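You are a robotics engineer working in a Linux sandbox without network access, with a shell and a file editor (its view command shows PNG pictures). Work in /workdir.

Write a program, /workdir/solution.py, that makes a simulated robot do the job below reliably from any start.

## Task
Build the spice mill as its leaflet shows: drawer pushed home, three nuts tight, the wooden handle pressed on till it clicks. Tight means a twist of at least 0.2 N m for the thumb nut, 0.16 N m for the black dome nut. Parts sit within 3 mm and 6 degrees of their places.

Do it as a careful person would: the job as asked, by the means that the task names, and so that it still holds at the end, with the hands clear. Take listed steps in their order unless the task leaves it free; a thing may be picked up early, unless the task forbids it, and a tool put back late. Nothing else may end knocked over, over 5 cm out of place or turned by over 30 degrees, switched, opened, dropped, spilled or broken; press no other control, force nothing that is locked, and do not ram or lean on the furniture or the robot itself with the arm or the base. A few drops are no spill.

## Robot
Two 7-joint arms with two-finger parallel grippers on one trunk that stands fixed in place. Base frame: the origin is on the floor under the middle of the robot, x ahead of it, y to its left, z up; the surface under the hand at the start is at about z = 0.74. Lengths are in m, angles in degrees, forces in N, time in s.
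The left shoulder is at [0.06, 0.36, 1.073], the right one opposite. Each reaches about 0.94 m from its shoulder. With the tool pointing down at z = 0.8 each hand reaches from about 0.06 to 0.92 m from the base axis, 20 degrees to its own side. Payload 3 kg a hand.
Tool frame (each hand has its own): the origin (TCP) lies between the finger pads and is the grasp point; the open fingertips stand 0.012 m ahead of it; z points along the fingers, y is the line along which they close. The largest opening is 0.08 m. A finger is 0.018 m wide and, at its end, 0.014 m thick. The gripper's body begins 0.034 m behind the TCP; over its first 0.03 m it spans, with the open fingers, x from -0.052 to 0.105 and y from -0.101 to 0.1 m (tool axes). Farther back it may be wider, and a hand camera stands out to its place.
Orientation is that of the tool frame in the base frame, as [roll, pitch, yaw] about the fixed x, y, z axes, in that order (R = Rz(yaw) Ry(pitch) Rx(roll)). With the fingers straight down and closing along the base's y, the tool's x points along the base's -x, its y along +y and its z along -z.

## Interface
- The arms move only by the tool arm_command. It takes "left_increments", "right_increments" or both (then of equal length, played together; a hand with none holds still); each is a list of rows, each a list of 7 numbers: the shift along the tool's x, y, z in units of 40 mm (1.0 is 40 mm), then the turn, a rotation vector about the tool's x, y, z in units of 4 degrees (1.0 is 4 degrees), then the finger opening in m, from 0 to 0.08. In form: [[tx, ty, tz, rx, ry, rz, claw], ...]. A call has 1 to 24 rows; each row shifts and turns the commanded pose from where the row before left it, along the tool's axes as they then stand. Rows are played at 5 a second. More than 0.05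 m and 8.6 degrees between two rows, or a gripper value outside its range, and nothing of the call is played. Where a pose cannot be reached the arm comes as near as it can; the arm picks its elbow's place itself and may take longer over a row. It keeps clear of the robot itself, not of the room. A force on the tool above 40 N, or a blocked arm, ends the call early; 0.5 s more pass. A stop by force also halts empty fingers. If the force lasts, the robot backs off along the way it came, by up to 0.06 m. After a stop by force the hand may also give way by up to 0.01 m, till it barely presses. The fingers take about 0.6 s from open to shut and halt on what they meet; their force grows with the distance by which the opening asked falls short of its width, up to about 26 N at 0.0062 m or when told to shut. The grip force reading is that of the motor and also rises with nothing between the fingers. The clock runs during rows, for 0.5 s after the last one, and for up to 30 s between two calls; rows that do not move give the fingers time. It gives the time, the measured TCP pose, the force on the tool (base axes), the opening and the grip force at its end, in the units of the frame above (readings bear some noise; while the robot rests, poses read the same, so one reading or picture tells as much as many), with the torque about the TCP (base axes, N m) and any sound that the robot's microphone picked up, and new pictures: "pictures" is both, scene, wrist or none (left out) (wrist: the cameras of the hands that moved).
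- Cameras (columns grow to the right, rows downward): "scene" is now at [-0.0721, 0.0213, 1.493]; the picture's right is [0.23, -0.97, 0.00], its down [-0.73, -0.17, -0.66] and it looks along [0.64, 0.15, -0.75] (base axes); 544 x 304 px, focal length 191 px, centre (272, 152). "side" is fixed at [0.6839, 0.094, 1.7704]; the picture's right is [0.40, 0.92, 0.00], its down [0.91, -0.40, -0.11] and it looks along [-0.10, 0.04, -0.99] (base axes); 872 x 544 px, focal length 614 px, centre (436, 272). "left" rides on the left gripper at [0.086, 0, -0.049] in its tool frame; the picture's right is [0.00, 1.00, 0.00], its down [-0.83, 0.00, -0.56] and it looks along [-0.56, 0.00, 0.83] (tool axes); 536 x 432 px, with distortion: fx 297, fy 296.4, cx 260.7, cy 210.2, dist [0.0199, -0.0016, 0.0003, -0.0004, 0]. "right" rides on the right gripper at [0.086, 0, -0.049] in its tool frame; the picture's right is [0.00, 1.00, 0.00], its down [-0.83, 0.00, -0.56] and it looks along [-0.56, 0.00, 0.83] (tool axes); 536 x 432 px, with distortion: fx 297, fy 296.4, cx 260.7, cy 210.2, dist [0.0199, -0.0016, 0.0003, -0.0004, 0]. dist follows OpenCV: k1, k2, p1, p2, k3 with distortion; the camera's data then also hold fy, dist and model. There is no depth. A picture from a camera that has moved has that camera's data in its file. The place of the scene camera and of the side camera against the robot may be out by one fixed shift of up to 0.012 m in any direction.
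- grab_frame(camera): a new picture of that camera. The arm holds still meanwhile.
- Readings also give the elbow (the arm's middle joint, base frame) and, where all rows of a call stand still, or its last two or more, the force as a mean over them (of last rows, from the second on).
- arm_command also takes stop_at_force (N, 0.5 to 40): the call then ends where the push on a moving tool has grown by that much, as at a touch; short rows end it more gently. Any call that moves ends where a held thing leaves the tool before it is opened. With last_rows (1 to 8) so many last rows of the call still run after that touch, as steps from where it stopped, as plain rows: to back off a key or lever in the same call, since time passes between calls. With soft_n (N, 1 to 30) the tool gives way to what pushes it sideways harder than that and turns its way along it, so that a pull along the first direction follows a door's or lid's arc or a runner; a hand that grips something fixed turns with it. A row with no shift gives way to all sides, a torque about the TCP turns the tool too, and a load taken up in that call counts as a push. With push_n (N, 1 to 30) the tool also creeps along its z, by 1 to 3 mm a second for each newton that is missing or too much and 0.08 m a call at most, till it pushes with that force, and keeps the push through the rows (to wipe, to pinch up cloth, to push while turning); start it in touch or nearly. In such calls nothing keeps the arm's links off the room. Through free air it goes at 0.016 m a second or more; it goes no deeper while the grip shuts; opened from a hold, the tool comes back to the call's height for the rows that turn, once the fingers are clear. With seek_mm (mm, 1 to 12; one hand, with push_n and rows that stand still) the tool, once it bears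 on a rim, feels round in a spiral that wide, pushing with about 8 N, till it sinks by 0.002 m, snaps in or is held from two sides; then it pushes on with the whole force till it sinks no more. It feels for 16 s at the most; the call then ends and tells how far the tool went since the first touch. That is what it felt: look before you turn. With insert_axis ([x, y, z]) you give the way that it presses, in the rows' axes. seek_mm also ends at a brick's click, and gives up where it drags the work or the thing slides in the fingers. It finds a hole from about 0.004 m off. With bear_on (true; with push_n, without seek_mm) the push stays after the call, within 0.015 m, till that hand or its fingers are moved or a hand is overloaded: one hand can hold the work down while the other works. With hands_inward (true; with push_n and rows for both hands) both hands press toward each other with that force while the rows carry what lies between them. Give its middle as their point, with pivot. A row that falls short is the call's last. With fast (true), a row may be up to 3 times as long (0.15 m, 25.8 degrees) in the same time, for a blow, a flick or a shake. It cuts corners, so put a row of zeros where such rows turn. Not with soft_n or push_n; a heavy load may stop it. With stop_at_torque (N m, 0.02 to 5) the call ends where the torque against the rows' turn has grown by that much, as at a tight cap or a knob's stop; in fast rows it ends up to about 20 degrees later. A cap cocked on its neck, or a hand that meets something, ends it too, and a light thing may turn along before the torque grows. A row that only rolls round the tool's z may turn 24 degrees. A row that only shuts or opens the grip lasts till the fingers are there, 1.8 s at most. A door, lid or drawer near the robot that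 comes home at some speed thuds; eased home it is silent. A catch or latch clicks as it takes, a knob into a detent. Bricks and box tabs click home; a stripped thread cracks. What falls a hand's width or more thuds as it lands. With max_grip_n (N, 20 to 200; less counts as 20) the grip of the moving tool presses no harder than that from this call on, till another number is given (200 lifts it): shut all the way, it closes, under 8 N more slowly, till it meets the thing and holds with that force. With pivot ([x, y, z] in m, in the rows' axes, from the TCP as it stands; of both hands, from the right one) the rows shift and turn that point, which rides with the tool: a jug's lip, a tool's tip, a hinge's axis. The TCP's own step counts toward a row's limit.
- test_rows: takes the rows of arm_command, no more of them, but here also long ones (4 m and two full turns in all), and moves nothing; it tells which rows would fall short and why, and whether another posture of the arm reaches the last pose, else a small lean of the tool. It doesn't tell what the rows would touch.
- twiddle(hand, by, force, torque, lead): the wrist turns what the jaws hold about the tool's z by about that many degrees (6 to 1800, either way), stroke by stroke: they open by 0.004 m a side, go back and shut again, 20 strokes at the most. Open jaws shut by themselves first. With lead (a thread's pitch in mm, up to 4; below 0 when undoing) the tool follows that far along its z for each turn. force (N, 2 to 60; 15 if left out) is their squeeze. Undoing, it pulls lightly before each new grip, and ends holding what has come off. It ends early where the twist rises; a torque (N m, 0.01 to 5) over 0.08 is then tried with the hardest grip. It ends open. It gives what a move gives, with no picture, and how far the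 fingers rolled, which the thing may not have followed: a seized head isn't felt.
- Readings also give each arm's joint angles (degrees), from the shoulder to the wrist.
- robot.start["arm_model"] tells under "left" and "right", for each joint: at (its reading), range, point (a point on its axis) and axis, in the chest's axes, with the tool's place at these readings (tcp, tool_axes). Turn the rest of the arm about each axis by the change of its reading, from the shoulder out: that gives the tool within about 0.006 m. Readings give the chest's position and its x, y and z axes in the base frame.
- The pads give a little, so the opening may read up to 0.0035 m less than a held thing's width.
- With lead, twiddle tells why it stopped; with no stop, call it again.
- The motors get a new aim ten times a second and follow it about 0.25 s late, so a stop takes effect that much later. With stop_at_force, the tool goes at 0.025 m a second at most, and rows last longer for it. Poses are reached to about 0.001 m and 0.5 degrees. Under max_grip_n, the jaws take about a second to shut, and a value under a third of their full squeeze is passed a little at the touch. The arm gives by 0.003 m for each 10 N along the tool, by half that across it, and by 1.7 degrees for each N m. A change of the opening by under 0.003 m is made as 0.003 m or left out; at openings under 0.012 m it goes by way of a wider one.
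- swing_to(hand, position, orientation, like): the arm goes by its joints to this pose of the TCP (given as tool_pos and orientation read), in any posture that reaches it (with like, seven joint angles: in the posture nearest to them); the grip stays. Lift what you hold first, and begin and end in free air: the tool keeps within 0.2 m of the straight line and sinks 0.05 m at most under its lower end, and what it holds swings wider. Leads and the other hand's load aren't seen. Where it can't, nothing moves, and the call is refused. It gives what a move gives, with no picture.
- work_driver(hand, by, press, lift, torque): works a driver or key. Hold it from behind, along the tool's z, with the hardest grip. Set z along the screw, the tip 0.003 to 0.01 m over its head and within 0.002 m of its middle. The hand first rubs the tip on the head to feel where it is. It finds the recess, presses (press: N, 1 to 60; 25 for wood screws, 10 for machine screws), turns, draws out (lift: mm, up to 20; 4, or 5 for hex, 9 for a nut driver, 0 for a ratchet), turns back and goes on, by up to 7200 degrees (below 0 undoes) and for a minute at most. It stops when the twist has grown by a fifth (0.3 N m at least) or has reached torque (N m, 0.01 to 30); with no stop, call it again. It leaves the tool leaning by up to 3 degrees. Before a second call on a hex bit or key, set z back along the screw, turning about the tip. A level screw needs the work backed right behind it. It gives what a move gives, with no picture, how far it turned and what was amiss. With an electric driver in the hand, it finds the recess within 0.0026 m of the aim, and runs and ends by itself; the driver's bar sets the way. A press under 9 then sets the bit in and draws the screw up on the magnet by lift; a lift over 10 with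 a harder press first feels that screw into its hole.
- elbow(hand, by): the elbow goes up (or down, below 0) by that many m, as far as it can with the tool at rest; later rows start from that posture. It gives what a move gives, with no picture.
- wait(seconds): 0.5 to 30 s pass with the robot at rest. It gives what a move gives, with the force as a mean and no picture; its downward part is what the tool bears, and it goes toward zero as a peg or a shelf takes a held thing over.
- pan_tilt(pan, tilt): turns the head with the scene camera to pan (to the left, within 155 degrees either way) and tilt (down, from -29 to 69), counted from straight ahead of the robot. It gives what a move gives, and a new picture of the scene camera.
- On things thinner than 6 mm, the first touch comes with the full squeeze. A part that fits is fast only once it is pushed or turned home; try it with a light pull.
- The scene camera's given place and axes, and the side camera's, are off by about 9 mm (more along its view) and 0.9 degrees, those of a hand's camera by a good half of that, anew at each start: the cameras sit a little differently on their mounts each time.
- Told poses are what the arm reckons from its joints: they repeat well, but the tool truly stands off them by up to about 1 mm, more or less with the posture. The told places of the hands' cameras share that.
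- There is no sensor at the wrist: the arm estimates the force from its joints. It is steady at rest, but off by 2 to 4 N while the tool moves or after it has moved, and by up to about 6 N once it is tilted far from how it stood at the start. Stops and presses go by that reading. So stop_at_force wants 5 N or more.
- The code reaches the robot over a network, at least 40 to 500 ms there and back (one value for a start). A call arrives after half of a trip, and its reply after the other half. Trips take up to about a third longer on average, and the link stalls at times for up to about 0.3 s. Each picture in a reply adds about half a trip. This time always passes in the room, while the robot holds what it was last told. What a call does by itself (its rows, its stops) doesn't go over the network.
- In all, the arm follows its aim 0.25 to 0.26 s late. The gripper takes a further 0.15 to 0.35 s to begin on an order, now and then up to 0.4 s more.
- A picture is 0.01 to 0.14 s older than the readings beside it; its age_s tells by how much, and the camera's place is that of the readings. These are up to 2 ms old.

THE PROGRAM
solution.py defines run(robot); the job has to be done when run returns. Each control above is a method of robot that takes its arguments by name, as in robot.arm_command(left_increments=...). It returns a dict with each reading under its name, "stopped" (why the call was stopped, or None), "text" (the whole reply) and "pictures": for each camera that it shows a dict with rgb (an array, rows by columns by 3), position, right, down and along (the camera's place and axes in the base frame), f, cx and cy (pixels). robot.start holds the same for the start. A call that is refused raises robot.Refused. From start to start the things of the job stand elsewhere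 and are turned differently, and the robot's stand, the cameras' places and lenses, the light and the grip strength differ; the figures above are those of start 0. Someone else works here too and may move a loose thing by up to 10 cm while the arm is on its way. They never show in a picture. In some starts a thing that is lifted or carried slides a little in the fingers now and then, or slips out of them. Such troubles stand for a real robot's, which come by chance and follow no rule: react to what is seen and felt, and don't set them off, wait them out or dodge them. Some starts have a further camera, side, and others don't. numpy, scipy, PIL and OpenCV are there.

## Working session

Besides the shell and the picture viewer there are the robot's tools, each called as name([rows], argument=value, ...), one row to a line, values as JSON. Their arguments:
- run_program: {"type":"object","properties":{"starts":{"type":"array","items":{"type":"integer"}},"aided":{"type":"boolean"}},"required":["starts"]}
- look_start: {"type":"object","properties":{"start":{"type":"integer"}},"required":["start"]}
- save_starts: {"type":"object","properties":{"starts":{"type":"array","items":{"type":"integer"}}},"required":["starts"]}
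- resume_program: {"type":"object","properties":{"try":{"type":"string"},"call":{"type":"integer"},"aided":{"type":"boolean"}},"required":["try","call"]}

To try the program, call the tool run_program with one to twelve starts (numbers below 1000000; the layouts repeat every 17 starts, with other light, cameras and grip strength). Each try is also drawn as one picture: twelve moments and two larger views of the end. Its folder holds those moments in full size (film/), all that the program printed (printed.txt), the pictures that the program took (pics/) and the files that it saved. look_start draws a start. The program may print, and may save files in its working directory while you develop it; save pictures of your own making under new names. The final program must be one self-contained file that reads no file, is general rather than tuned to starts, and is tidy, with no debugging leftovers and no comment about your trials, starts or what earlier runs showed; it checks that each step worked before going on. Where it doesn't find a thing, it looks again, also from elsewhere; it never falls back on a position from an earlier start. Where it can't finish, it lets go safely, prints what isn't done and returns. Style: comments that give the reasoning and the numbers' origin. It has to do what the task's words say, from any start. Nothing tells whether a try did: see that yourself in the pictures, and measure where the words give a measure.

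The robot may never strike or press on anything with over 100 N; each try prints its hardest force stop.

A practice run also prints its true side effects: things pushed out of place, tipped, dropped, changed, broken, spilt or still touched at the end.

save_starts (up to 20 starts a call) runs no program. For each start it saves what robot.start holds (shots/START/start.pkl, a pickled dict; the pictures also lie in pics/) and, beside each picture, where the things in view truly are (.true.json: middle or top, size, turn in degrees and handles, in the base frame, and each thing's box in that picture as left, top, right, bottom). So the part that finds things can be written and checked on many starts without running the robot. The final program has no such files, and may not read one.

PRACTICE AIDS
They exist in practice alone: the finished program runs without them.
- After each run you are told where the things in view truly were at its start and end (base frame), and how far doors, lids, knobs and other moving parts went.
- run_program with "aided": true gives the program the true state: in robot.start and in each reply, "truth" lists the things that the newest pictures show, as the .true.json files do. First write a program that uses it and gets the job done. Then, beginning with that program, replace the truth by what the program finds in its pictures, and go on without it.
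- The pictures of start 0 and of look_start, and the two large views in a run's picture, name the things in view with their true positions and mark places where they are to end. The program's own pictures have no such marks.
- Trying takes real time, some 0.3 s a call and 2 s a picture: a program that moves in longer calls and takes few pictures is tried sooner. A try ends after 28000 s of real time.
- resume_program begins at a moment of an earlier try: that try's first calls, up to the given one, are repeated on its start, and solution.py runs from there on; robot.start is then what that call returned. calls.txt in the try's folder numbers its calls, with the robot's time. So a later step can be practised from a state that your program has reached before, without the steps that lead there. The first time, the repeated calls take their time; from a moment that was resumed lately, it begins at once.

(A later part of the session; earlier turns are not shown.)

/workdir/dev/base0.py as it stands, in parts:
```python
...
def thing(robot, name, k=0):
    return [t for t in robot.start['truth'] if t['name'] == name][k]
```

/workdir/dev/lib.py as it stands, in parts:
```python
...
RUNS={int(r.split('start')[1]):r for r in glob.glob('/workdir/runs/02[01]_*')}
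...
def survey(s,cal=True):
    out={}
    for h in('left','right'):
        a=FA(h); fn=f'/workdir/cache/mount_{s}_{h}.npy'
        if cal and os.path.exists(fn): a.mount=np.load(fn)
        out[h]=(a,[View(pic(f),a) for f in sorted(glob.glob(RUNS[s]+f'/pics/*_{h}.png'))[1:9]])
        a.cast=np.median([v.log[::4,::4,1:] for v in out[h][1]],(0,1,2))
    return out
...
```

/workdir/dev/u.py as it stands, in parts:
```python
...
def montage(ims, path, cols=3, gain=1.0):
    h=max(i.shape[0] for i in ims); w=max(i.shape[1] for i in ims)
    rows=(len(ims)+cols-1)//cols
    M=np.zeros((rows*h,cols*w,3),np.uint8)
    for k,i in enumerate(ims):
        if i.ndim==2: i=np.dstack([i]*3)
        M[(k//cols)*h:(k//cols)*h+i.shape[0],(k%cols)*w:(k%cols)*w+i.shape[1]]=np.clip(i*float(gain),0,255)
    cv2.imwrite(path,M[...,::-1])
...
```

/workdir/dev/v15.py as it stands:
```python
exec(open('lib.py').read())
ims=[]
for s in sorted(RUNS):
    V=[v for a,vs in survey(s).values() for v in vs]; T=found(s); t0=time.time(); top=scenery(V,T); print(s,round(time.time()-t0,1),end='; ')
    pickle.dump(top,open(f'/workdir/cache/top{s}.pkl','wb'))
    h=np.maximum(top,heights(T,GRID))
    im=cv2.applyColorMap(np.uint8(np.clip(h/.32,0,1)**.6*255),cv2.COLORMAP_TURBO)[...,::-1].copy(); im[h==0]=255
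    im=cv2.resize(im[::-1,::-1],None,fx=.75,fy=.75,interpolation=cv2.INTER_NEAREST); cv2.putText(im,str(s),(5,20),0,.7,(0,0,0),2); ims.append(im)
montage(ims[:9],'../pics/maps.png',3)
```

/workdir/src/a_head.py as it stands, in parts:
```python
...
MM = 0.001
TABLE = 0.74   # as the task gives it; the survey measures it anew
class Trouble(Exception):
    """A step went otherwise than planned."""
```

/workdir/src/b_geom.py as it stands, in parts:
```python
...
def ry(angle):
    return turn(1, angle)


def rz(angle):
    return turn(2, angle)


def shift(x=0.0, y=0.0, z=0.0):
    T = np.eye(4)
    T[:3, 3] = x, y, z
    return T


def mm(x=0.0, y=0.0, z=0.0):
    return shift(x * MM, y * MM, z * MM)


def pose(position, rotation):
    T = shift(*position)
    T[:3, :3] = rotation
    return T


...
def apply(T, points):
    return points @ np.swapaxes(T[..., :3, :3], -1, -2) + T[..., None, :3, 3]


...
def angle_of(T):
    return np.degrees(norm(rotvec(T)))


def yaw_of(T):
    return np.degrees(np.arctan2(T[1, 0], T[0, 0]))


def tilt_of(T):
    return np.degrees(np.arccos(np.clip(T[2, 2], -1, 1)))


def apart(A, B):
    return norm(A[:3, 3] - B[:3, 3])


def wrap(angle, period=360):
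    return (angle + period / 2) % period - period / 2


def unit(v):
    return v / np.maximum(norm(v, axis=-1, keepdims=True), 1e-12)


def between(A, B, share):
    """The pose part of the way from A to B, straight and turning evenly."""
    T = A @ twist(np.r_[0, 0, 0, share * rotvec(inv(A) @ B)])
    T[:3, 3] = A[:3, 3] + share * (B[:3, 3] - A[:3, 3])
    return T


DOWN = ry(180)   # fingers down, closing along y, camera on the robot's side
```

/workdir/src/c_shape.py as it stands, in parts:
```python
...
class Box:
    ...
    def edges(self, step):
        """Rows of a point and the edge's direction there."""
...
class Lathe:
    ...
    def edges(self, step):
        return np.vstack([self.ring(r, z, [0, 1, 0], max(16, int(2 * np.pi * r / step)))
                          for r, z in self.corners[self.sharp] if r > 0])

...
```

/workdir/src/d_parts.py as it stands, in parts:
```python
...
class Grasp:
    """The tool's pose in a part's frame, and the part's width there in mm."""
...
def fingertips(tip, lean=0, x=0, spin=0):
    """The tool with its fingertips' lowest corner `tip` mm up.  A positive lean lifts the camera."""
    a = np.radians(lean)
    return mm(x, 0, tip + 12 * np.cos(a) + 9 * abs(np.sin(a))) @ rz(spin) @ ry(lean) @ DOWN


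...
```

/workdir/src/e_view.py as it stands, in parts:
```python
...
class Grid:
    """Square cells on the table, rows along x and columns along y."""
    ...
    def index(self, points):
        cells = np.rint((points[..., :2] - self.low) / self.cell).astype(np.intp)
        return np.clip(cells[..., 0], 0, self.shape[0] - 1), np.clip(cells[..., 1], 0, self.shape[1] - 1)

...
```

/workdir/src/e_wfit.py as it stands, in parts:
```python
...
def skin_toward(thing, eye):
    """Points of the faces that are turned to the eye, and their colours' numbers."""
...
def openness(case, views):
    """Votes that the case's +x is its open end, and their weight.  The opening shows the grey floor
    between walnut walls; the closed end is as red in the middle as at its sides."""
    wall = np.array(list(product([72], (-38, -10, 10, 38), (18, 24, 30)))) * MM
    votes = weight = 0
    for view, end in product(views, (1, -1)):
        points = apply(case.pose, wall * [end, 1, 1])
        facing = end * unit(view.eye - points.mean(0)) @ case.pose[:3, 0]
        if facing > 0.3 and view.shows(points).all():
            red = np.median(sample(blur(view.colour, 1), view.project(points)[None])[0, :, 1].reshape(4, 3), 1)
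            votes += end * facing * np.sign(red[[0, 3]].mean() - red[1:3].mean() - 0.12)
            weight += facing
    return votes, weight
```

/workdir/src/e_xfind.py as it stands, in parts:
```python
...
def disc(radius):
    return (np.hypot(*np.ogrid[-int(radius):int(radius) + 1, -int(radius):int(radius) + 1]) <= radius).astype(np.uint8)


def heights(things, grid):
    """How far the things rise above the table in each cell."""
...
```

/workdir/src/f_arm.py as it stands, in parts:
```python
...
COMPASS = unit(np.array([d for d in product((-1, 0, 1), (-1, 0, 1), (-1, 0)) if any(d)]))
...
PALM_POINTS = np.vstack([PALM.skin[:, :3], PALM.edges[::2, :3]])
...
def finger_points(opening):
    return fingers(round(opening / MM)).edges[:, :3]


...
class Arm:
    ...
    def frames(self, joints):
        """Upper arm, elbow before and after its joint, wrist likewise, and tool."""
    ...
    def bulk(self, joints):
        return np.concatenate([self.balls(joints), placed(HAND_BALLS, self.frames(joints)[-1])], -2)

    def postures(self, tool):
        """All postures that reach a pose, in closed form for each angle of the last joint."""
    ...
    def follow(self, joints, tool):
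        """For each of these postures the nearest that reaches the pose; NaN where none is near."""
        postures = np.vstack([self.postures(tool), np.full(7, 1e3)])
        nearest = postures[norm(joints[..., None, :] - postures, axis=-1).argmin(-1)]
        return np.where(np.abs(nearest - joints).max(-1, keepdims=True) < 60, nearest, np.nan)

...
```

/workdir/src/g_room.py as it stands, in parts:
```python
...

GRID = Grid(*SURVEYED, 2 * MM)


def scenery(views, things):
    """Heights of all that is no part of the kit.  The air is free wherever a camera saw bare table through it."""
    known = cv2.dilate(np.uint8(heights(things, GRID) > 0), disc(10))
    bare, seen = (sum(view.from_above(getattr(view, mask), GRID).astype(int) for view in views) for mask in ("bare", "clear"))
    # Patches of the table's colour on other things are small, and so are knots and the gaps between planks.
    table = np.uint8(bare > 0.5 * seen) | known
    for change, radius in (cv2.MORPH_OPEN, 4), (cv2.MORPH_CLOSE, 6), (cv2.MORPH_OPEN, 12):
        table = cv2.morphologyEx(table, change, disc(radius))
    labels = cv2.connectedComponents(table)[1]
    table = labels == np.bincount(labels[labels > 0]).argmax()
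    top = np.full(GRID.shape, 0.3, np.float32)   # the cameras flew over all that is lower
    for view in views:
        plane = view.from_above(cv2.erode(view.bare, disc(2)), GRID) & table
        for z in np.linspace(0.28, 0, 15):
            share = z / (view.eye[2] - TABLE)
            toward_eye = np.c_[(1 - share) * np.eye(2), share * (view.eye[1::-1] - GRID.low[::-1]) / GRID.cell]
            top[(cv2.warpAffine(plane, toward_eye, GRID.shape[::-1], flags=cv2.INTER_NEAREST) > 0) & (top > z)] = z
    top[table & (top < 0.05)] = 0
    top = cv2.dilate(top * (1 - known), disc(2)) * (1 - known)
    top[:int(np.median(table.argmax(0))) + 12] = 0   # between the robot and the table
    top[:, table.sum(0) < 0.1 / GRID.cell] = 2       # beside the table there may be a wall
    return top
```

```bash
cd /workdir && sed -i 's/red\[1:3\].mean() - 0.12)/red[1:3].mean() - 0.2)/' src/e_wfit.py && python3 - <<'E'
p='src/g_room.py'; s=open(p).read()
s=s.replace('''"""Heights of all that is no part of the kit.  The air is free wherever a camera saw bare table through it."""''','''"""Where the table is, and the heights of all that is no part of the kit.
    The air is free wherever a camera saw bare table through it."""''')
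s=s.replace("top = np.full(GRID.shape, 0.3, np.float32)   # the cameras flew over all that is lower","top = np.full(GRID.shape, CEILING, np.float32)")
s=s.replace("np.linspace(0.28, 0, 15)","np.arange(0, CEILING, 0.02)")
s=s.replace('''GRID = Grid(*SURVEYED, 2 * MM)
''','''GRID = Grid(*SURVEYED, 2 * MM)
CEILING = 0.27   # nothing on the table is taller; the hands start above this
''')
s=s.replace('''    return top
''','''    return table, top


class Way:
    """How an arm gets to work: it swings to `hover`, arriving in the posture `joints`, and goes on straight to `tool`."""

    def __init__(self, arm, joints, hover, tool, opening, cost):
        self.arm, self.joints, self.hover, self.tool, self.opening, self.cost = arm, joints, hover, tool, opening, cost


def cheapest(ways):
    return min(filter(None, ways), key=lambda way: way.cost, default=None)


class Relief:
    """Tests of what stays clear of the room and of the other arm.  Margins are in mm."""

    def __init__(self, top, arms, luck):
        top[0, np.abs(GRID.points(0, np.arange(GRID.shape[1]))[:, 1]) < 0.2] = 2   # the trunk
        self.top, self.luck = top, luck
        self.grown = lru_cache(None)(lambda margin: cv2.dilate(top, disc(margin * MM / GRID.cell + 0.5)))
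        self.rivals = {arm: other.bulk(other.park_joints) for arm, other in (arms, arms[::-1])}

    def clears(self, points, beside, above):
        return (points[..., 2] - TABLE - above * MM > self.grown(beside)[GRID.index(points)]).all(-1)

    def clears_arm(self, arm, joints, hand=True):
        balls = arm.balls(np.nan_to_num(joints))
        skin = (balls[..., None, :3] + balls[..., None, 3:] * COMPASS).reshape(len(joints), -1, 3)
        own, rival = (arm.bulk(np.nan_to_num(joints)) if hand else balls)[:, :, None], self.rivals[arm]
        gap = norm(own[..., :3] - rival[:, :3], axis=-1) - own[..., 3] - rival[:, 3]
        return np.isfinite(joints).all(1) & self.clears(skin, 20, 10) & (gap > 15 * MM).all((1, 2))

    def tightness(self, poses, opening):
        """A cost for how close the hand comes to things along the poses."""
        path = np.array([poses[0]] + [between(a, b, share) for a, b in zip(poses, poses[1:]) for share in (0.33, 0.67, 1)])
        tips, palm = (apply(path, points).reshape(-1, 3) for points in (finger_points(opening), PALM_POINTS))
        if not (self.clears(tips, 2, 0.3) and self.clears(palm, 4, 2.5)):
            return np.inf
        return np.dot([1.5, 1.5, 0.5], [not self.clears(*test) for test in ((tips, 6, 0.3), (palm, 10, 3), (palm, 20, 3))])

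    def way(self, arm, poses, opening, cost=0.0, tool=None, hand=True):
        """The easiest way for an arm along the poses, or None.  It works at the last one, or else at `tool`."""
        cost += self.tightness(poses, opening)
        joints = arm.postures(poses[0]) if cost < np.inf else []
        if not len(joints):
            return None
        far = ((joints - arm.joints) ** 2).sum(1) / 250 ** 2
        best = np.argsort(arm.strain(joints) + far)[:24]
        track = joints = joints[best]
        strain = np.zeros(len(joints))
        for T in poses:
            track = arm.follow(track, T)
            strain = np.where(self.clears_arm(arm, track, hand), np.maximum(strain, arm.strain(track)), np.inf)
            if strain.min() == np.inf:
                return None
        k = np.argmin(strain + far[best])
        return Way(arm, joints[k], poses[0], poses[-1] if tool is None else tool, opening, cost + strain[k] + far[best][k] + self.luck())

    def route(self, arm, joints, goal, body):
        """The lowest swing that is clear: the pose to rise to first, and the posture and pose in which it ends."""
        rises = (0, 0.025, 0.05, 0.08, 0.12, 0.17, 0.23)
        starts, ends = ([(arm.follow(q, shift(z=z) @ T) if z else q, shift(z=z) @ T, z) for z in rises]
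                        for q, T in ((arm.joints, arm.tool), (joints, goal)))
        for margin in 14, 4:
            for (a, start, _), (b, end, _) in sorted(product(starts, ends), key=lambda pair: pair[0][2] + pair[1][2]):
                path = np.linspace(a, b, 50)
                if not self.clears_arm(arm, path).all():
                    continue
                tools = arm.frames(path)[-1]
                # swing_to refuses to stray by 0.2 m from the straight line or to sink by 0.05 m.
                stray = tools[:, :3, 3] - np.linspace(start[:3, 3], end[:3, 3], 50)
                if (norm(stray, axis=1).max() < 0.17 and tools[:, 2, 3].min() > min(start[2, 3], end[2, 3]) - 0.04
                        and self.clears(apply(tools, body), margin, 12).all()):
                    return start, b, end
        return None
''')
open(p,'w').write(s)
E
cat > src/h_plan.py <<'E'
# ---------------------------------------------------------------------------
# Planning: which hand takes a thing how, and where there is room for it.
# ---------------------------------------------------------------------------

HOVER = mm(z=-75)   # from this far back the camera looks straight at the grasp point
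HEADINGS = np.arange(0, 360, 15)
MIDDLE = np.array([0.5, 0.03, TABLE])   # where both arms reach easily

# The case is lifted from inside its recess, with the palm slanting between the posts.
CASE_GRASPS = [Grasp(fingertips(57.5, spin=spin), 15) for spin in (40, 140, 220, 320)]
CASE_POINTS = CASE.edges[:, :3]


def drawer_path(case):
    step = STEPS[0]
    return np.vstack([apply(case @ shift(*share * step.back) @ step.leave, DRAWER.edges[::3, :3]) for share in (0, 0.5, 1.2)])


class Planner:
    def __init__(self, robot):
        self.arms = [Arm(robot, side) for side in ("left", "right")]
        self.things = []   # what lies about
        self.mill = []     # the case and the parts that sit on it
        # Till the table has been seen, the arms keep high and not much wider than the shoulders.
        wide = np.abs(GRID.points(*np.indices(GRID.shape))[..., 1]) > 0.56
        self.table, self.scenery = None, np.where(wide, 2, CEILING - 0.02).astype(np.float32)
        self.failures, self.dice = 0, np.random.default_rng(0)

    @property
    def case(self):
        return self.mill[0].pose

    def others(self, *things):
        return [thing for thing in self.things + self.mill if thing not in things]

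    def other_arm(self, arm):
        return self.arms[arm is self.arms[0]]

    def relief(self, *without):
        """After a failure, chance has a say in the costs, so that another way is tried."""
        return Relief(np.maximum(self.scenery, heights(self.others(*without), GRID)), self.arms,
                      lambda: self.failures * self.dice.random())

    @staticmethod
    def to_part(relief, arm, part, grasp):
        tools = part.pose @ part.kind.turns @ grasp.pose
        return cheapest(relief.way(arm, [tool @ HOVER, tool], grasp.opening) for tool in tools)

    @staticmethod
    def to_goal(relief, arm, goals, grasp, back, wiggle=()):
        """The way in with the part, and out again without it.  `goals` are poses of the part with a cost each."""
        ways = []
        for goal, cost in goals:
            tool = goal @ grasp.pose
            entry = shift(*back + 12 * MM * unit(back)) @ tool
            turned = [goal @ rz(share * max(wiggle)) @ grasp.pose for share in (0.9, 0, -0.9, 0) if wiggle]
            ways.append(relief.way(arm, [entry, tool, *turned, tool @ HOVER], grasp.opening, cost, tool))
        return cheapest(ways)

    def transfer(self, part, goals, back, wiggle=(), without=()):
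        """The cheapest grasp in which one hand can both take the part and bring it to a goal, with the way to the part."""
        relief, best = self.relief(part, *without), (np.inf, None)
        if not relief.clears(skin_toward(part, part.middle + [0, 0, 9])[0], 0, -4):
            return None   # something lies on it
        for grasp, arm in product(part.kind.grasps, self.arms):
            there = grasp.cost < best[0] and self.to_part(relief, arm, part, grasp)
            on = there and grasp.cost + there.cost < best[0] and self.to_goal(relief, arm, goals, grasp, back, wiggle)
            if on and grasp.cost + there.cost + on.cost < best[0]:
                best = grasp.cost + there.cost + on.cost, (grasp, there)
        return best[1]

    def goals(self, step):
        """The poses in which a part may be left on the mill, and the way back from them."""
        turns = [(turn, 0) for turn in step.kind.turns]
        if step.kind.name == "crank":
            turns = [(rz(heading), cost) for heading, cost in self.crank_headings()]
        return [(self.case @ step.leave @ turn, cost) for turn, cost in turns], self.case[:3, :3] @ step.back

    def spare_goals(self, part):
        """Poses for a part on the roomiest patch of table that both hands reach."""
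        room = cv2.distanceTransform(np.uint8(self.table & (self.relief().top == 0)), cv2.DIST_L2, 5) * GRID.cell
        points = GRID.points(*np.indices(GRID.shape))
        merit = np.minimum(room, part.shape.radius + 0.05) - 0.6 * norm(points - MIDDLE, axis=2) ** 2
        spot = points[np.unravel_index(np.argmax(merit), GRID.shape)]
        return [(shift(*spot) @ rz(heading) @ part.kind.rests[0], 0) for heading in HEADINGS], np.array([0, 0, 0.01])

    def to_nut(self, relief, nut, arms, hand=True):
        """Straight down onto a nut whose underside ends at this pose, with room to spin the hand."""
        grasp = KINDS["nut"].grasps[0]
        tools = nut @ rz(HEADINGS) @ grasp.pose
        if relief.tightness(tools[::2], grasp.opening) == np.inf:
            return None
        return cheapest(relief.way(arm, [tool @ HOVER, tool], grasp.opening, hand=hand) for arm in arms for tool in tools[::2])

    def to_fork(self, relief, crank):
        """One hand's way to hold the crank's end between its fingers, lying level under the other, which turns the dome nut."""
        pairs = []
        for arm, lean in product(self.arms, (80, 70)):
            tool = crank @ mm(83.5, 0, 7) @ ry(lean) @ rz(180) @ DOWN @ mm(z=-7)
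            fork = relief.way(arm, [mm(z=20) @ tool @ mm(z=-60), tool @ mm(z=-30), tool], 0.02, (80 - lean) / 20)
            if fork:
                other = self.other_arm(arm)
                parked, relief.rivals[other] = relief.rivals[other], arm.bulk(arm.follow(fork.joints, tool))
                turn = self.to_nut(relief, crank @ mm(z=10), [other], hand=False)
                relief.rivals[other] = parked
                pairs += [(fork.cost + turn.cost, fork, turn)] if turn else []
        return min(pairs, key=lambda pair: pair[0], default=None)

    def crank_headings(self, enough=24):
        """Where the crank may point while the dome nut is tightened, the nearer to the drawer's end the better."""
        relief, found = self.relief(*(thing for thing in self.things if thing.kind.grasps and thing.name != "handle")), []
        for heading in sorted(wrap(HEADINGS), key=abs):
            pair = len(found) < enough and self.to_fork(relief, self.case @ mm(z=133) @ rz(heading))
            found += [(heading, pair[0] + abs(heading) / 60)] if pair else []
        return found

    def to_knob(self, relief, x):
        """The way for shut fingers to push the drawer's knob from x mm before the case's middle till it is home."""
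        ways = []
        for arm, (lean, spin, lead) in product(self.arms, ((-20, 180, 12.6), (-12, 180, 11.3), (35, 0, 14.3))):
            start, end = (self.case @ fingertips(20, lean, at + lead, spin) for at in (x + 8, 93))
            ways.append(relief.way(arm, [start @ HOVER, start, end], 0, lean > 0))
        return cheapest(ways)

    def suits(self, drawer):
        """Whether the mill can be built where the case now is."""
        path = drawer_path(self.case)
        if not self.relief(drawer, self.mill[0]).clears(path, 8, 4):
            return False
        relief = self.relief(drawer)
        return bool(self.to_knob(relief, 143) and self.transfer(drawer, *self.goals(STEPS[0]))
                    and all(self.to_nut(relief, self.case @ mm(x, 0, 113), [arm]) for x in (64, -64) for arm in self.arms)
                    and len(self.crank_headings(3)) == 3)

    def case_move(self, drawer):
        """A grasp of the case, the way to it, and the case's poses on its short, low way to a place that suits."""
        case, start = self.mill[0], self.case
        around, free, tried = self.relief(case), self.relief(case, drawer), []
        places = np.array([shift(x, y, TABLE) @ rz(heading) for x, y, heading in
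                           product(np.arange(0.38, 0.68, 0.015), np.arange(-0.12, 0.26, 0.015), HEADINGS)])
        foot = CASE_POINTS[CASE_POINTS[:, 2] == 0]
        places = places[self.table[GRID.index(apply(places, foot))].all(1)]
        places = places[around.clears(apply(places, np.vstack([foot, CASE.skin[::40, :3] * [1, 1, 0]])), 12, -1)]
        places = places[free.clears(apply(places, drawer_path(np.eye(4))[::5]), 10, 4)]
        turns = wrap(np.degrees(np.arctan2(places[:, 1, 0], places[:, 0, 0])) - yaw_of(start))
        costs = (norm(places[:, :3, 3] - start[:3, 3], axis=1) + 2 * norm(places[:, :3, 3] - MIDDLE, axis=1)) / 0.1 + np.abs(turns) / 60
        for k in np.argsort(costs):
            goal = places[k]
            if any(apart(goal, T) < 0.04 and angle_of(inv(goal) @ T) < 20 for T in tried) or len(tried) > 60:
                continue
            tried.append(goal)
            case.pose = goal
            suits, case.pose = self.suits(drawer), start
            if not suits:
                continue
            path = np.array([between(start, goal, share) for share in np.linspace(0, 1, 25)])
            swept = apply(path, np.vstack([foot, CASE.skin[::40, :3]]))
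            path = shift(z=around.grown(6)[GRID.index(swept)].max() + 10 * MM) @ path[::4]
            way = cheapest(around.way(arm, [start @ grasp.pose @ HOVER, *(np.array([start, *path, goal]) @ grasp.pose)], 0.016,
                                      tool=start @ grasp.pose) for arm in self.arms for grasp in CASE_GRASPS)
            if way:
                return Grasp(inv(start) @ way.tool, 15), way, [*path, goal]
        raise Trouble("there is no place for the case with room for the drawer")
E
cat > dev/p1.py <<'E'
exec(open('lib.py').read())
class FR:
    Refused=KeyError
    def __init__(s,k): s.start=start(k)
def setup(s):
    P=Planner(FR(s)); T=found(s); V=[v for a,vs in survey(s).values() for v in vs]
    if openness(T[0],V)[0]<0: T[0].pose=T[0].pose@rz(180)
    P.mill,P.things=T[:1],T[1:]; P.table,P.scenery=scenery(V,T)
    return P
def goto(P,arm,w,body=None):
    if body is None: body=np.vstack([PALM_POINTS,finger_points(w.opening)])
    r=P.relief().route(arm,w.joints,w.hover,body)
    txt='NOROUTE' if r is None else f'{(r[0][2,3]-arm.tool[2,3])*100:.0f}/{(r[2][2,3]-w.hover[2,3])*100:.0f}'
    at(arm,w.joints,w.hover); return txt
def at(arm,q,T): arm.reading=dict(arm.reading); arm.reading[arm.side+'_joint angles']=list(q); arm.tool=T
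if __name__=='__main__':
  for s in [int(a) for a in sys.argv[1:]] or sorted(RUNS):
    P=setup(s); t0=time.time()
    for a in P.arms: at(a,a.park_joints,a.park)
    dr=[t for t in P.things if t.name=='drawer'][0]
    out=f'{s}: case {P.case[:2,3].round(2)} {yaw_of(P.case):.0f} '
    if not P.suits(dr):
        try:
            g,w,path=P.case_move(dr); P.mill[0].pose=path[-1]; out+=f'-> {P.case[:2,3].round(2)} {yaw_of(P.case):.0f} lift {(path[0][2,3]-TABLE)*1e3:.0f} {w.arm.side} '
        except Trouble as e: out+=str(e)
    out+=f'({time.time()-t0:.0f}s)\n   '
    for st in STEPS:
        parts=[t for t in P.things if t.kind is st.kind]
        if not parts: out+=f' {st.kind.name}:missing'; continue
        p=parts[0]; goals,back=P.goals(st); r=P.transfer(p,goals,back,st.wiggle)
        if r is None:
            out+=f' {p.name}:NONE(stage {bool(P.transfer(p,*P.spare_goals(p)))})'; P.things.remove(p); p.pose=P.case@st.seat
        else:
            g,w=r; a=w.arm; o=P.other_arm(a); at(o,o.park_joints,o.park); r1=goto(P,a,w); P.things.remove(p)
            at(a,a.follow(w.joints,w.tool),w.tool)
            w2=P.to_goal(P.relief(),a,goals,g,back,st.wiggle)
            r2=goto(P,a,w2,np.vstack([PALM_POINTS,finger_points(g.width),apply(inv(g.pose),p.shape.edges[:,:3])]))
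            p.pose=w2.tool@inv(g.pose)@inv(st.leave)@st.seat
            out+=f' {p.name}:{a.side[0]} {tilt_of(g.pose@DOWN):.0f}° {w.cost:.1f}+{w2.cost:.1f} [{r1} {r2}]'
            if p.name=='crank': out+=f' az{yaw_of(inv(P.case)@p.pose):.0f}'; p.pose=P.case@st.seat
        P.mill.append(p)
    print(out,f'({time.time()-t0:.0f}s)',flush=True)
E
cd dev && sed -i 's/top=scenery(V,T)/top=scenery(V,T)[1]/' v15.py && timeout 550 python3 p1.py 0 2 3
```

```text
0: case [0.58 0.08] -80 -> [0.56 0.12] -45 lift 9 left (2s)
    drawer:r 20° 3.6+0.9 [NOROUTE 8/12] ring:l 0° 0.2+0.8 [0/0 3/5] spindle:l 0° 0.1+0.3 [3/0 3/3] hopper:l 36° 0.7+0.1 [5/3 12/3] bar:r 15° 0.4+0.4 [NOROUTE 3/5] nut:l 0° 1.0+0.3 [0/0 3/17] nut:l 15° 1.0+0.2 [8/3 8/8] washer:r 37° 1.2+1.1 [NOROUTE 23/5] collar:l 15° 0.4+0.3 [0/0 12/0] crank:NONE(stage False) dome:l 15° 0.0+0.2 [0/8 3/5] handle:NONE(stage False) (11s)
2: case [0.48 0.23] -69 there is no place for the case with room for the drawer(3s)
    drawer:NONE(stage True) ring:l 0° 0.3+0.7 [0/0 NOROUTE] spindle:l 15° 0.1+0.1 [8/0 3/3] hopper:l 36° 0.3+0.3 [3/0 3/3] bar:l 15° 0.1+1.6 [0/0 NOROUTE] nut:l 15° 0.4+0.2 [0/0 5/3] nut:l 0° 0.0+0.2 [3/0 3/3] washer:r 0° 2.3+0.9 [NOROUTE 3/3] collar:l 15° 0.3+0.2 [0/0 3/0] crank:r 15° 0.5+2.7 [8/3 3/3] az15 dome:NONE(stage False) handle:l 66° 0.2+0.6 [0/0 3/5] (13s)
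3: case [0.55 0.15] -87 -> [0.52 0.18] -90 lift 9 left (2s)
    drawer:r 20° 1.2+1.0 [NOROUTE NOROUTE] ring:r 0° 1.3+1.1 [5/3 8/3] spindle:l 15° 0.2+0.5 [0/0 3/5] hopper:l 36° 0.3+0.2 [NOROUTE 3/5] bar:l 15° 0.9+1.7 [0/0 3/5] nut:l 15° 0.1+0.4 [5/0 3/5] nut:l 15° 0.1+0.2 [3/0 3/5] washer:l 37° 1.0+1.0 [NOROUTE NOROUTE] collar:l 15° 0.2+0.2 [NOROUTE 8/17] crank:NONE(stage False) dome:l 15° 0.1+0.8 [0/0 3/3] handle:l 52° 1.6+1.0 [5/0 12/5] (12s)
```

```bash
cd /workdir/dev && cat > p2.py <<'E'
exec(open('p1.py').read().split("if __name__")[0])
np.set_printoptions(precision=2,suppress=True,linewidth=200)
s=int(sys.argv[1]); P=setup(s)
for a in P.arms: at(a,a.park_joints,a.park); print(a.park_joints)
for name in sys.argv[2:]:
    st=[x for x in STEPS if x.kind.name==name][0]; p=[t for t in P.things if t.name==name][0]; R=P.relief(p)
    print(name,p.pose[:3,3],'free top',R.clears(skin_toward(p, p.middle + [0, 0, 9])[0], 0, -4))
    for g,a in product(p.kind.grasps,P.arms):
        w=P.to_part(R,a,p,g); tt=[R.tightness([T@HOVER,T],g.opening) for T in p.pose@p.kind.turns@g.pose]
        print('  ',a.side,round(g.cost,1),'tight',min(tt),'way',w and (round(w.cost,1),w.joints.round()),end=' ')
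        if w:
            R2=P.relief(); path=np.linspace(a.joints,w.joints,50); tools=a.frames(path)[-1]
            print('arm',R2.clears_arm(a,path).mean(),'stray',norm(tools[:,:3,3]-np.linspace(a.tool[:3,3],w.hover[:3,3],50),axis=1).max().round(2),end='')
        print()
E
python3 p2.py 0 drawer bar washer crank handle; python3 p2.py 2 dome drawer
```

```text
[  1.39 -61.02  -0.91 154.54  -0.79  86.47   1.  ]
[  1.39 -61.04  -0.91 154.57  -0.79  86.47   1.  ]
drawer [ 0.51 -0.1   0.74] free top True
   left 0.2 tight 0.5 way (np.float64(1.1), array([ 18.,  30.,  23., 120.,  -5.,  24., -45.])) arm 0.68 stray 0.12
   right 0.2 tight 0.5 way (np.float64(4.1), array([ -16.,   40.,   55.,  119.,  -53.,   57., -201.])) arm 0.4 stray 0.12
   left 0.6 tight 2.0 way None 
   right 0.6 tight 2.0 way None 
   left 2.4 tight inf way None 
   right 2.4 tight inf way None 
   left 3.8 tight inf way None 
   right 3.8 tight inf way None 
bar [ 0.64 -0.14  0.75] free top True
   left 0.0 tight 0.0 way (np.float64(2.5), array([ 33.,  51.,   8.,  76.,  -8.,  54., -49.])) arm 0.72 stray 0.17
   right 0.0 tight 0.0 way (np.float64(0.3), array([ 12.,  29.,   5., 115.,  -4.,  36., -69.])) arm 1.0 stray 0.1
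   left 0.4 tight 0.0 way (np.float64(1.8), array([ 32.,  65.,  20.,  51., -30.,  78., -39.])) arm 0.72 stray 0.2
   right 0.4 tight 0.0 way (np.float64(0.3), array([ 17.,  32.,   5., 108., -23.,  48., -51.])) arm 0.92 stray 0.11
   left 0.5 tight 0.0 way (np.float64(2.9), array([ 33.,  67.,  22.,  49., -22.,  67., -41.])) arm 0.72 stray 0.21
   right 0.5 tight 0.0 way (np.float64(0.3), array([ 18.,  33.,   7., 108.,  -6.,  39., -61.])) arm 0.86 stray 0.11
   left 0.9 tight 0.0 way None 
   right 0.9 tight 0.0 way (np.float64(0.4), array([ 23.,  38.,   6.,  98., -21.,  54., -47.])) arm 0.8 stray 0.13
   left 2.7 tight 0.5 way None 
   right 2.7 tight 0.5 way None 
washer [ 0.76 -0.11  0.75] free top True
   left 0.0 tight inf way None 
   right 0.0 tight inf way None 
   left 2.2 tight 0.5 way None 
   right 2.2 tight 0.5 way (np.float64(1.2), array([ 28.,  42.,  -4.,  99., -61.,  32., -73.])) arm 0.82 stray 0.17
crank [ 0.79 -0.1   0.75] free top True
   left 0.0 tight inf way None 
   right 0.0 tight inf way None 
   left 0.0 tight inf way None 
   right 0.0 tight inf way None 
   left 0.4 tight inf way None 
   right 0.4 tight inf way None 
   left 0.4 tight inf way None 
   right 0.4 tight inf way None 
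   left 0.4 tight inf way None 
   right 0.4 tight inf way None 
   left 0.4 tight inf way None 
   right 0.4 tight inf way None 
   left 1.3 tight inf way None 
   right 1.3 tight inf way None 
   left 1.3 tight inf way None 
   right 1.3 tight inf way None 
   left 2.0 tight inf way None 
   right 2.0 tight inf way None 
   left 2.0 tight inf way None 
   right 2.0 tight inf way None 
   left 2.6 tight inf way None 
   right 2.6 tight inf way None 
   left 2.6 tight inf way None 
   right 2.6 tight inf way None 
   left 2.6 tight inf way None 
   right 2.6 tight inf way None 
   left 2.6 tight inf way None 
   right 2.6 tight inf way None 
   left 2.6 tight inf way None 
   right 2.6 tight inf way None 
   left 2.6 tight inf way None 
   right 2.6 tight inf way None 
   left 4.0 tight inf way None 
   right 4.0 tight inf way None 
   left 4.0 tight inf way None 
   right 4.0 tight inf way None 
   left 4.2 tight inf way None 
   right 4.2 tight inf way None 
   left 4.2 tight inf way None 
   right 4.2 tight inf way None 
   left 4.2 tight inf way None 
   right 4.2 tight inf way None 
   left 4.2 tight inf way None 
   right 4.2 tight inf way None 
handle [0.71 0.07 0.75] free top True
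   left 0 tight inf way None 
   right 0 tight inf way None 
   left 0.5 tight inf way None 
   right 0.5 tight inf way None 
   left 1 tight inf way None 
   right 1 tight inf way None 
   left 1 tight inf way None 
   right 1 tight inf way None 
   left 1.5 tight inf way None 
   right 1.5 tight inf way None 
   left 1.5 tight inf way None 
   right 1.5 tight inf way None 
[ -1.38 -60.96   0.87 154.44   0.76  86.52  -1.  ]
[  1.36 -60.98  -0.84 154.4   -0.73  86.58   1.  ]
dome [0.9  0.43 0.74] free top True
   left 0.0 tight inf way None 
   right 0.0 tight inf way None 
   left 0.4 tight inf way None 
   right 0.4 tight inf way None 
   left 0.4 tight inf way None 
   right 0.4 tight inf way None 
   left 1.3 tight inf way None 
   right 1.3 tight inf way None 
   left 2.6 tight inf way None 
   right 2.6 tight inf way None 
   left 4.0 tight inf way None 
   right 4.0 tight inf way None 
drawer [0.4  0.02 0.74] free top True
   left 0.2 tight 0.0 way (np.float64(1.9), array([-13.,  15.,  51., 151., -61.,  16.,  71.])) arm 0.22 stray 0.17
   right 0.2 tight 0.0 way None 
   left 0.6 tight 0.0 way None 
   right 0.6 tight 0.0 way None 
   left 2.4 tight 0.0 way (np.float64(2.9), array([ -16.,   15.,   58.,  152., -118.,   22.,  -53.])) arm 0.2 stray 0.21
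   right 2.4 tight 0.0 way None 
   left 3.8 tight 0.0 way None 
   right 3.8 tight 0.0 way None 
```

```bash
cd /workdir/dev && cat > p3.py <<'E'
exec(open('p1.py').read().split("if __name__")[0])
np.set_printoptions(precision=2,suppress=True,linewidth=200)
P=setup(0)
for a in P.arms: at(a,a.park_joints,a.park)
a=P.arms[1]; q=np.array([ 18.,  33.,   7., 108.,  -6.,  39., -61.]); R=P.relief(); path=np.linspace(a.joints,q,50)
for k in np.flatnonzero(~R.clears_arm(a,path)):
    b=a.balls(path[k]); sk=b[:,None,:3]+b[:,None,3:]*COMPASS; bad=~R.clears(sk,20,10); print(k,np.flatnonzero(bad),b[bad][:,:3].ravel())
ims=[]
for s,f in ((2,3),(0,3)):
    V=[v for a,vs in survey(s).values() for v in vs]
    ims+=[V[3].rgb,V[4].rgb,V[11].rgb]
montage(ims,'../pics/a.png',3,1.3)
E
python3 p3.py
```

```text
33 [4] [ 0.14 -0.28  1.39]
34 [4] [ 0.14 -0.28  1.38]
35 [4] [ 0.15 -0.27  1.38]
36 [4] [ 0.16 -0.27  1.38]
39 [4] [ 0.19 -0.26  1.36]
40 [4] [ 0.2  -0.26  1.36]
41 [4] [ 0.21 -0.25  1.35]
```

View /workdir/pics/a.png

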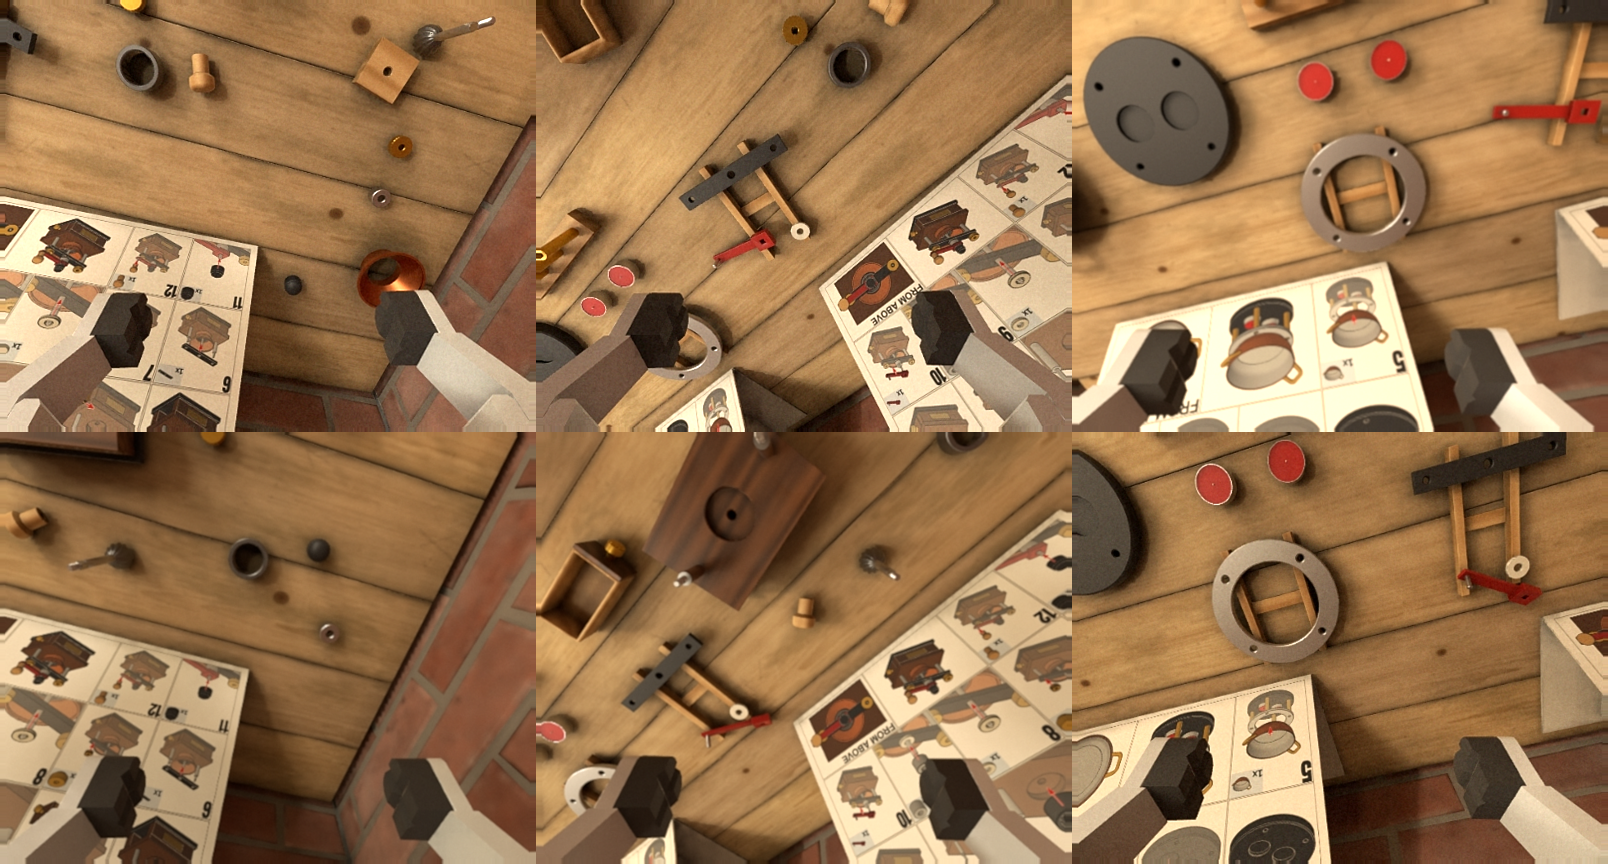

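```bash
cd /workdir && sed -i 's/< 0.2\] = 2   # the trunk/< 0.2] = 0.4   # the trunk/' src/g_room.py && cd dev && (timeout 570 python3 p1.py 0 2 3 7 9 > /tmp/a.txt & timeout 570 python3 p1.py 10 11 14 15 16 > /tmp/b.txt; wait; cat /tmp/a.txt /tmp/b.txt)
```

```text
0: case [0.58 0.08] -80 -> [0.56 0.12] -45 lift 9 left (3s)
    drawer:r 20° 3.6+0.9 [0/0 8/12] ring:l 0° 0.2+0.6 [0/0 3/5] spindle:l 0° 0.1+0.1 [3/3 3/5] hopper:l 36° 0.3+0.3 [5/0 12/5] bar:r 15° 0.4+0.3 [0/0 5/8] nut:l 0° 1.0+0.1 [0/0 3/5] nut:l 15° 0.9+0.1 [8/3 8/5] washer:r 37° 1.2+0.9 [0/0 3/5] collar:l 15° 0.4+0.2 [0/0 5/3] crank:NONE(stage False) dome:l 0° 0.0+0.1 [3/0 3/3] handle:NONE(stage False) (14s)
2: case [0.48 0.23] -69 -> [0.53 0.08] -75 lift 9 left (2s)
    drawer:l 20° 2.7+4.8 [0/3 8/17] ring:l 0° 0.1+0.6 [5/3 5/5] spindle:l 0° 0.0+0.1 [3/0 5/3] hopper:l 36° 0.8+0.5 [3/17 23/8] bar:l 15° 2.2+0.2 [0/0 8/3] nut:l 15° 0.8+0.1 [5/0 8/8] nut:l 0° 0.0+0.2 [3/0 3/3] washer:r 0° 2.3+0.3 [12/12 3/3] collar:l 0° 0.3+0.2 [0/0 3/3] crank:r 0° 0.9+2.0 [0/0 3/5] az-15 dome:NONE(stage False) handle:l 66° 0.6+0.9 [0/0 3/12] (16s)
3: case [0.55 0.15] -87 -> [0.52 0.18] -90 lift 9 left (4s)
    drawer:r 20° 1.2+0.9 [0/0 3/17] ring:l 0° 0.8+0.6 [0/0 8/3] spindle:l 0° 0.1+0.2 [5/17 17/8] hopper:l 36° 0.3+0.1 [3/0 3/5] bar:l 15° 0.4+0.6 [0/0 3/5] nut:l 0° 0.0+0.1 [3/3 5/5] nut:l 15° 0.1+0.2 [3/0 3/3] washer:l 37° 1.0+0.9 [3/0 23/3] collar:l 15° 0.2+0.1 [3/3 8/3] crank:NONE(stage False) dome:l 15° 0.0+0.3 [0/3 3/3] handle:l 52° 1.2+1.0 [3/3 12/5] (17s)
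7: case [0.73 0.12] -13 -> [0.56 0.2 ] -30 lift 9 left (3s)
    drawer:l 20° 0.5+2.0 [0/0 5/8] ring:l 15° 0.7+0.6 [0/0 8/5] spindle:l 0° 0.0+0.1 [3/0 3/5] hopper:l 36° 0.2+0.2 [3/0 3/5] bar:r 15° 0.5+0.6 [0/0 5/5] nut:l 0° 0.3+0.1 [0/0 3/3] nut:l 0° 0.0+0.1 [3/0 3/5] washer:r 37° 1.3+0.9 [0/3 17/5] collar:l 15° 0.6+0.3 [0/0 3/3] crank:l 20° 1.9+2.8 [3/3 17/3] az-30 dome:r 50° 2.4+0.7 [NOROUTE 17/3] handle:r 52° 0.8+1.0 [5/5 3/5] (15s)
9: case [0.62 0.1 ] -115 -> [0.58 0.09] -120 lift 9 left (2s)
    drawer:r 20° 2.4+1.3 [0/3 3/17] ring:r 0° 0.2+0.7 [0/0 8/12] spindle:NONE(stage False) hopper:r 36° 1.0+0.5 [12/3 5/5] bar:r 15° 0.2+1.1 [3/5 3/5] nut:l 0° 0.2+0.1 [0/0 3/8] nut:l 15° 0.1+0.1 [5/0 3/3] washer:r 0° 0.4+0.2 [0/0 3/3] collar:l 0° 0.7+0.1 [0/0 3/8] crank:r 20° 1.8+2.6 [0/5 23/8] az30 dome:l 0° 0.3+0.1 [0/0 5/5] handle:NONE(stage False) (15s)
10: case [0.58 0.18] -96 -> [0.5  0.03] -120 lift 9 left (2s)
    drawer:r 20° 2.9+2.0 [0/0 NOROUTE] ring:l 0° 0.2+0.7 [0/0 3/12] spindle:l 0° 0.1+0.2 [5/3 5/8] hopper:l 36° 0.2+0.2 [3/0 3/3] bar:NONE(stage False) nut:l 0° 0.3+0.2 [0/3 5/12] nut:l 0° 0.0+0.1 [5/0 3/3] washer:l 37° 0.3+1.1 [3/0 3/5] collar:l 0° 0.1+0.2 [0/3 3/3] crank:NONE(stage False) dome:l 0° 0.1+0.2 [3/0 8/3] handle:l 38° 0.2+0.6 [3/0 3/8] (14s)
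11: case [0.55 0.23] 20 -> [0.46 0.2 ] 0 lift 9 left (3s)
    drawer:l 20° 1.4+1.8 [0/0 8/12] ring:NONE(stage False) spindle:NONE(stage False) hopper:l 36° 0.2+0.2 [0/0 3/3] bar:l 15° 0.4+0.3 [0/0 3/5] nut:l 15° 0.2+0.1 [0/0 3/3] nut:NONE(stage False) washer:r 37° 2.8+0.9 [0/0 23/12] collar:l 0° 0.3+0.1 [0/0 8/5] crank:l 0° 0.1+3.6 [0/0 3/3] az-60 dome:l 15° 0.4+0.3 [3/0 3/3] handle:r 66° 2.6+0.5 [0/8 5/12] (15s)
14: case [0.63 0.18] -0 there is no place for the case with room for the drawer(6s)
    drawer:NONE(stage True) ring:l 15° 1.7+0.7 [NOROUTE 8/8] spindle:NONE(stage False) hopper:l 36° 1.5+0.4 [12/5 17/0] bar:l 15° 0.9+0.2 [0/0 3/3] nut:l 0° 1.7+0.1 [5/0 5/5] nut:NONE(stage False) washer:r 0° 0.4+0.9 [0/0 23/3] collar:l 0° 0.2+0.1 [0/0 5/5] crank:r 15° 0.5+3.7 [0/0 8/5] az-90 dome:r 15° 0.3+0.2 [3/3 12/3] handle:r 38° 0.1+0.7 [5/0 3/8] (18s)
15: case [0.46 0.09] -95 (1s)
    drawer:r 20° 1.5+1.2 [0/0 3/8] ring:l 0° 0.2+0.6 [0/0 3/12] spindle:l 15° 0.4+0.2 [5/3 3/8] hopper:l 36° 0.2+0.1 [3/0 3/5] bar:r 15° 0.4+0.5 [0/0 12/3] nut:l 15° 1.1+0.4 [0/0 5/5] nut:missing washer:l 0° 0.2+0.6 [0/3 3/3] collar:l 15° 0.1+0.2 [5/3 8/3] crank:r 20° 2.8+2.5 [0/5 23/0] az45 dome:l 0° 0.3+0.3 [0/0 3/5] handle:l 38° 1.4+1.0 [5/0 23/3] (16s)
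16: case [0.63 0.22] 96 there is no place for the case with room for the drawer(3s)
    drawer:NONE(stage True) ring:l 0° 0.4+0.6 [0/0 5/12] spindle:l 0° 0.4+0.1 [3/0 3/5] hopper:l 36° 0.5+0.4 [5/0 5/5] bar:l 15° 1.4+0.4 [0/0 3/3] nut:NONE(stage False) nut:missing washer:l 37° 0.4+0.7 [0/0 23/12] collar:l 0° 0.2+0.0 [3/5 5/8] crank:NONE(stage False) dome:l 15° 2.2+0.2 [12/12 23/17] handle:r 66° 1.0+3.7 [0/3 23/5] (13s)
```

```bash
cd /workdir/dev && python3 - <<'E'
s=open('p1.py').read()
s=s.replace("if __name__=='__main__':",'''def why(P,p,goals,back,wig):
    R=P.relief(p); out=f'top{int(R.clears(skin_toward(p, p.middle + [0, 0, 9])[0], 0, -4))}'
    n=np.zeros(6,int)
    for g in p.kind.grasps:
        for T in p.pose@p.kind.turns@g.pose:
            path=np.array([T,T@mm(z=-25),T@mm(z=-50),T@HOVER]); ti=R.clears(apply(path,finger_points(g.opening)).reshape(-1,3),2,.3); pa=R.clears(apply(path,PALM_POINTS).reshape(-1,3),4,2.5)
            n[0]+=1; n[1]+=ti; n[2]+=pa; n[3]+=ti and pa
            if ti and pa:
                n[4]+=any(len(a.postures(T)) and len(a.postures(T@HOVER)) for a in P.arms); n[5]+=any(bool(R.way(a,[T@HOVER,T],g.opening)) for a in P.arms)
    return f'{p.pose[:3,3].round(3)} {out} all/tips/palm/both/ik/way {n} seat {sum(bool(P.to_goal(R,a,goals,g,back,wig)) for g in p.kind.grasps for a in P.arms)}'
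if __name__=='__main__':''')
s=s.replace("P.things.remove(p); p.pose=P.case@st.seat\n","print('     ?',s,p.name,why(P,p,goals,back,st.wiggle)); P.things.remove(p); p.pose=P.case@st.seat\n")
open('p1.py','w').write(s)
E
(timeout 570 python3 p1.py 0 2 3 9 > /tmp/a.txt & timeout 570 python3 p1.py 10 11 14 16 > /tmp/b.txt; wait; grep -h '?' /tmp/a.txt /tmp/b.txt)
```

```text
     ? 0 crank [ 0.79  -0.104  0.748] top1 all/tips/palm/both/ik/way [22  0  0  0  0  0] seat 44
     ? 0 handle [0.705 0.07  0.749] top1 all/tips/palm/both/ik/way [144   6   1   0   0   0] seat 12
     ? 2 dome [0.899 0.427 0.74 ] top1 all/tips/palm/both/ik/way [144  92   2   2   0   0] seat 12
     ? 3 crank [ 0.813 -0.06   0.747] top1 all/tips/palm/both/ik/way [22 10  4  4  0  0] seat 44
     ? 9 spindle [0.785 0.284 0.74 ] top1 all/tips/palm/both/ik/way [144  66   0   0   0   0] seat 12
     ? 9 handle [0.783 0.125 0.749] top1 all/tips/palm/both/ik/way [144   6   0   0   0   0] seat 12
     ? 10 bar [0.609 0.002 0.754] top1 all/tips/palm/both/ik/way [10  5  0  0  0  0] seat 8
     ? 10 crank [0.764 0.02  0.748] top1 all/tips/palm/both/ik/way [22  2  0  0  0  0] seat 44
     ? 11 ring [0.34  0.211 0.74 ] top1 all/tips/palm/both/ik/way [144  36   8   8   8   0] seat 8
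     ? 11 spindle [0.533 0.583 0.74 ] top1 all/tips/palm/both/ik/way [144  71   0   0   0   0] seat 12
     ? 11 nut [0.833 0.456 0.74 ] top1 all/tips/palm/both/ik/way [144  28   0   0   0   0] seat 12
     ? 14 drawer [ 0.359 -0.016  0.74 ] top1 all/tips/palm/both/ik/way [4 4 4 4 4 1] seat 0
     ? 14 spindle [0.759 0.163 0.74 ] top1 all/tips/palm/both/ik/way [144  84   0   0   0   0] seat 12
     ? 14 nut [0.551 0.495 0.74 ] top1 all/tips/palm/both/ik/way [144  51   1   1   1   0] seat 12
     ? 16 drawer [ 0.476 -0.095  0.739] top1 all/tips/palm/both/ik/way [4 4 3 3 3 3] seat 0
     ? 16 nut [0.749 0.307 0.74 ] top1 all/tips/palm/both/ik/way [144  82   0   0   0   0] seat 9
     ? 16 crank [0.755 0.156 0.752] top1 all/tips/palm/both/ik/way [22 13  0  0  0  0] seat 27
```

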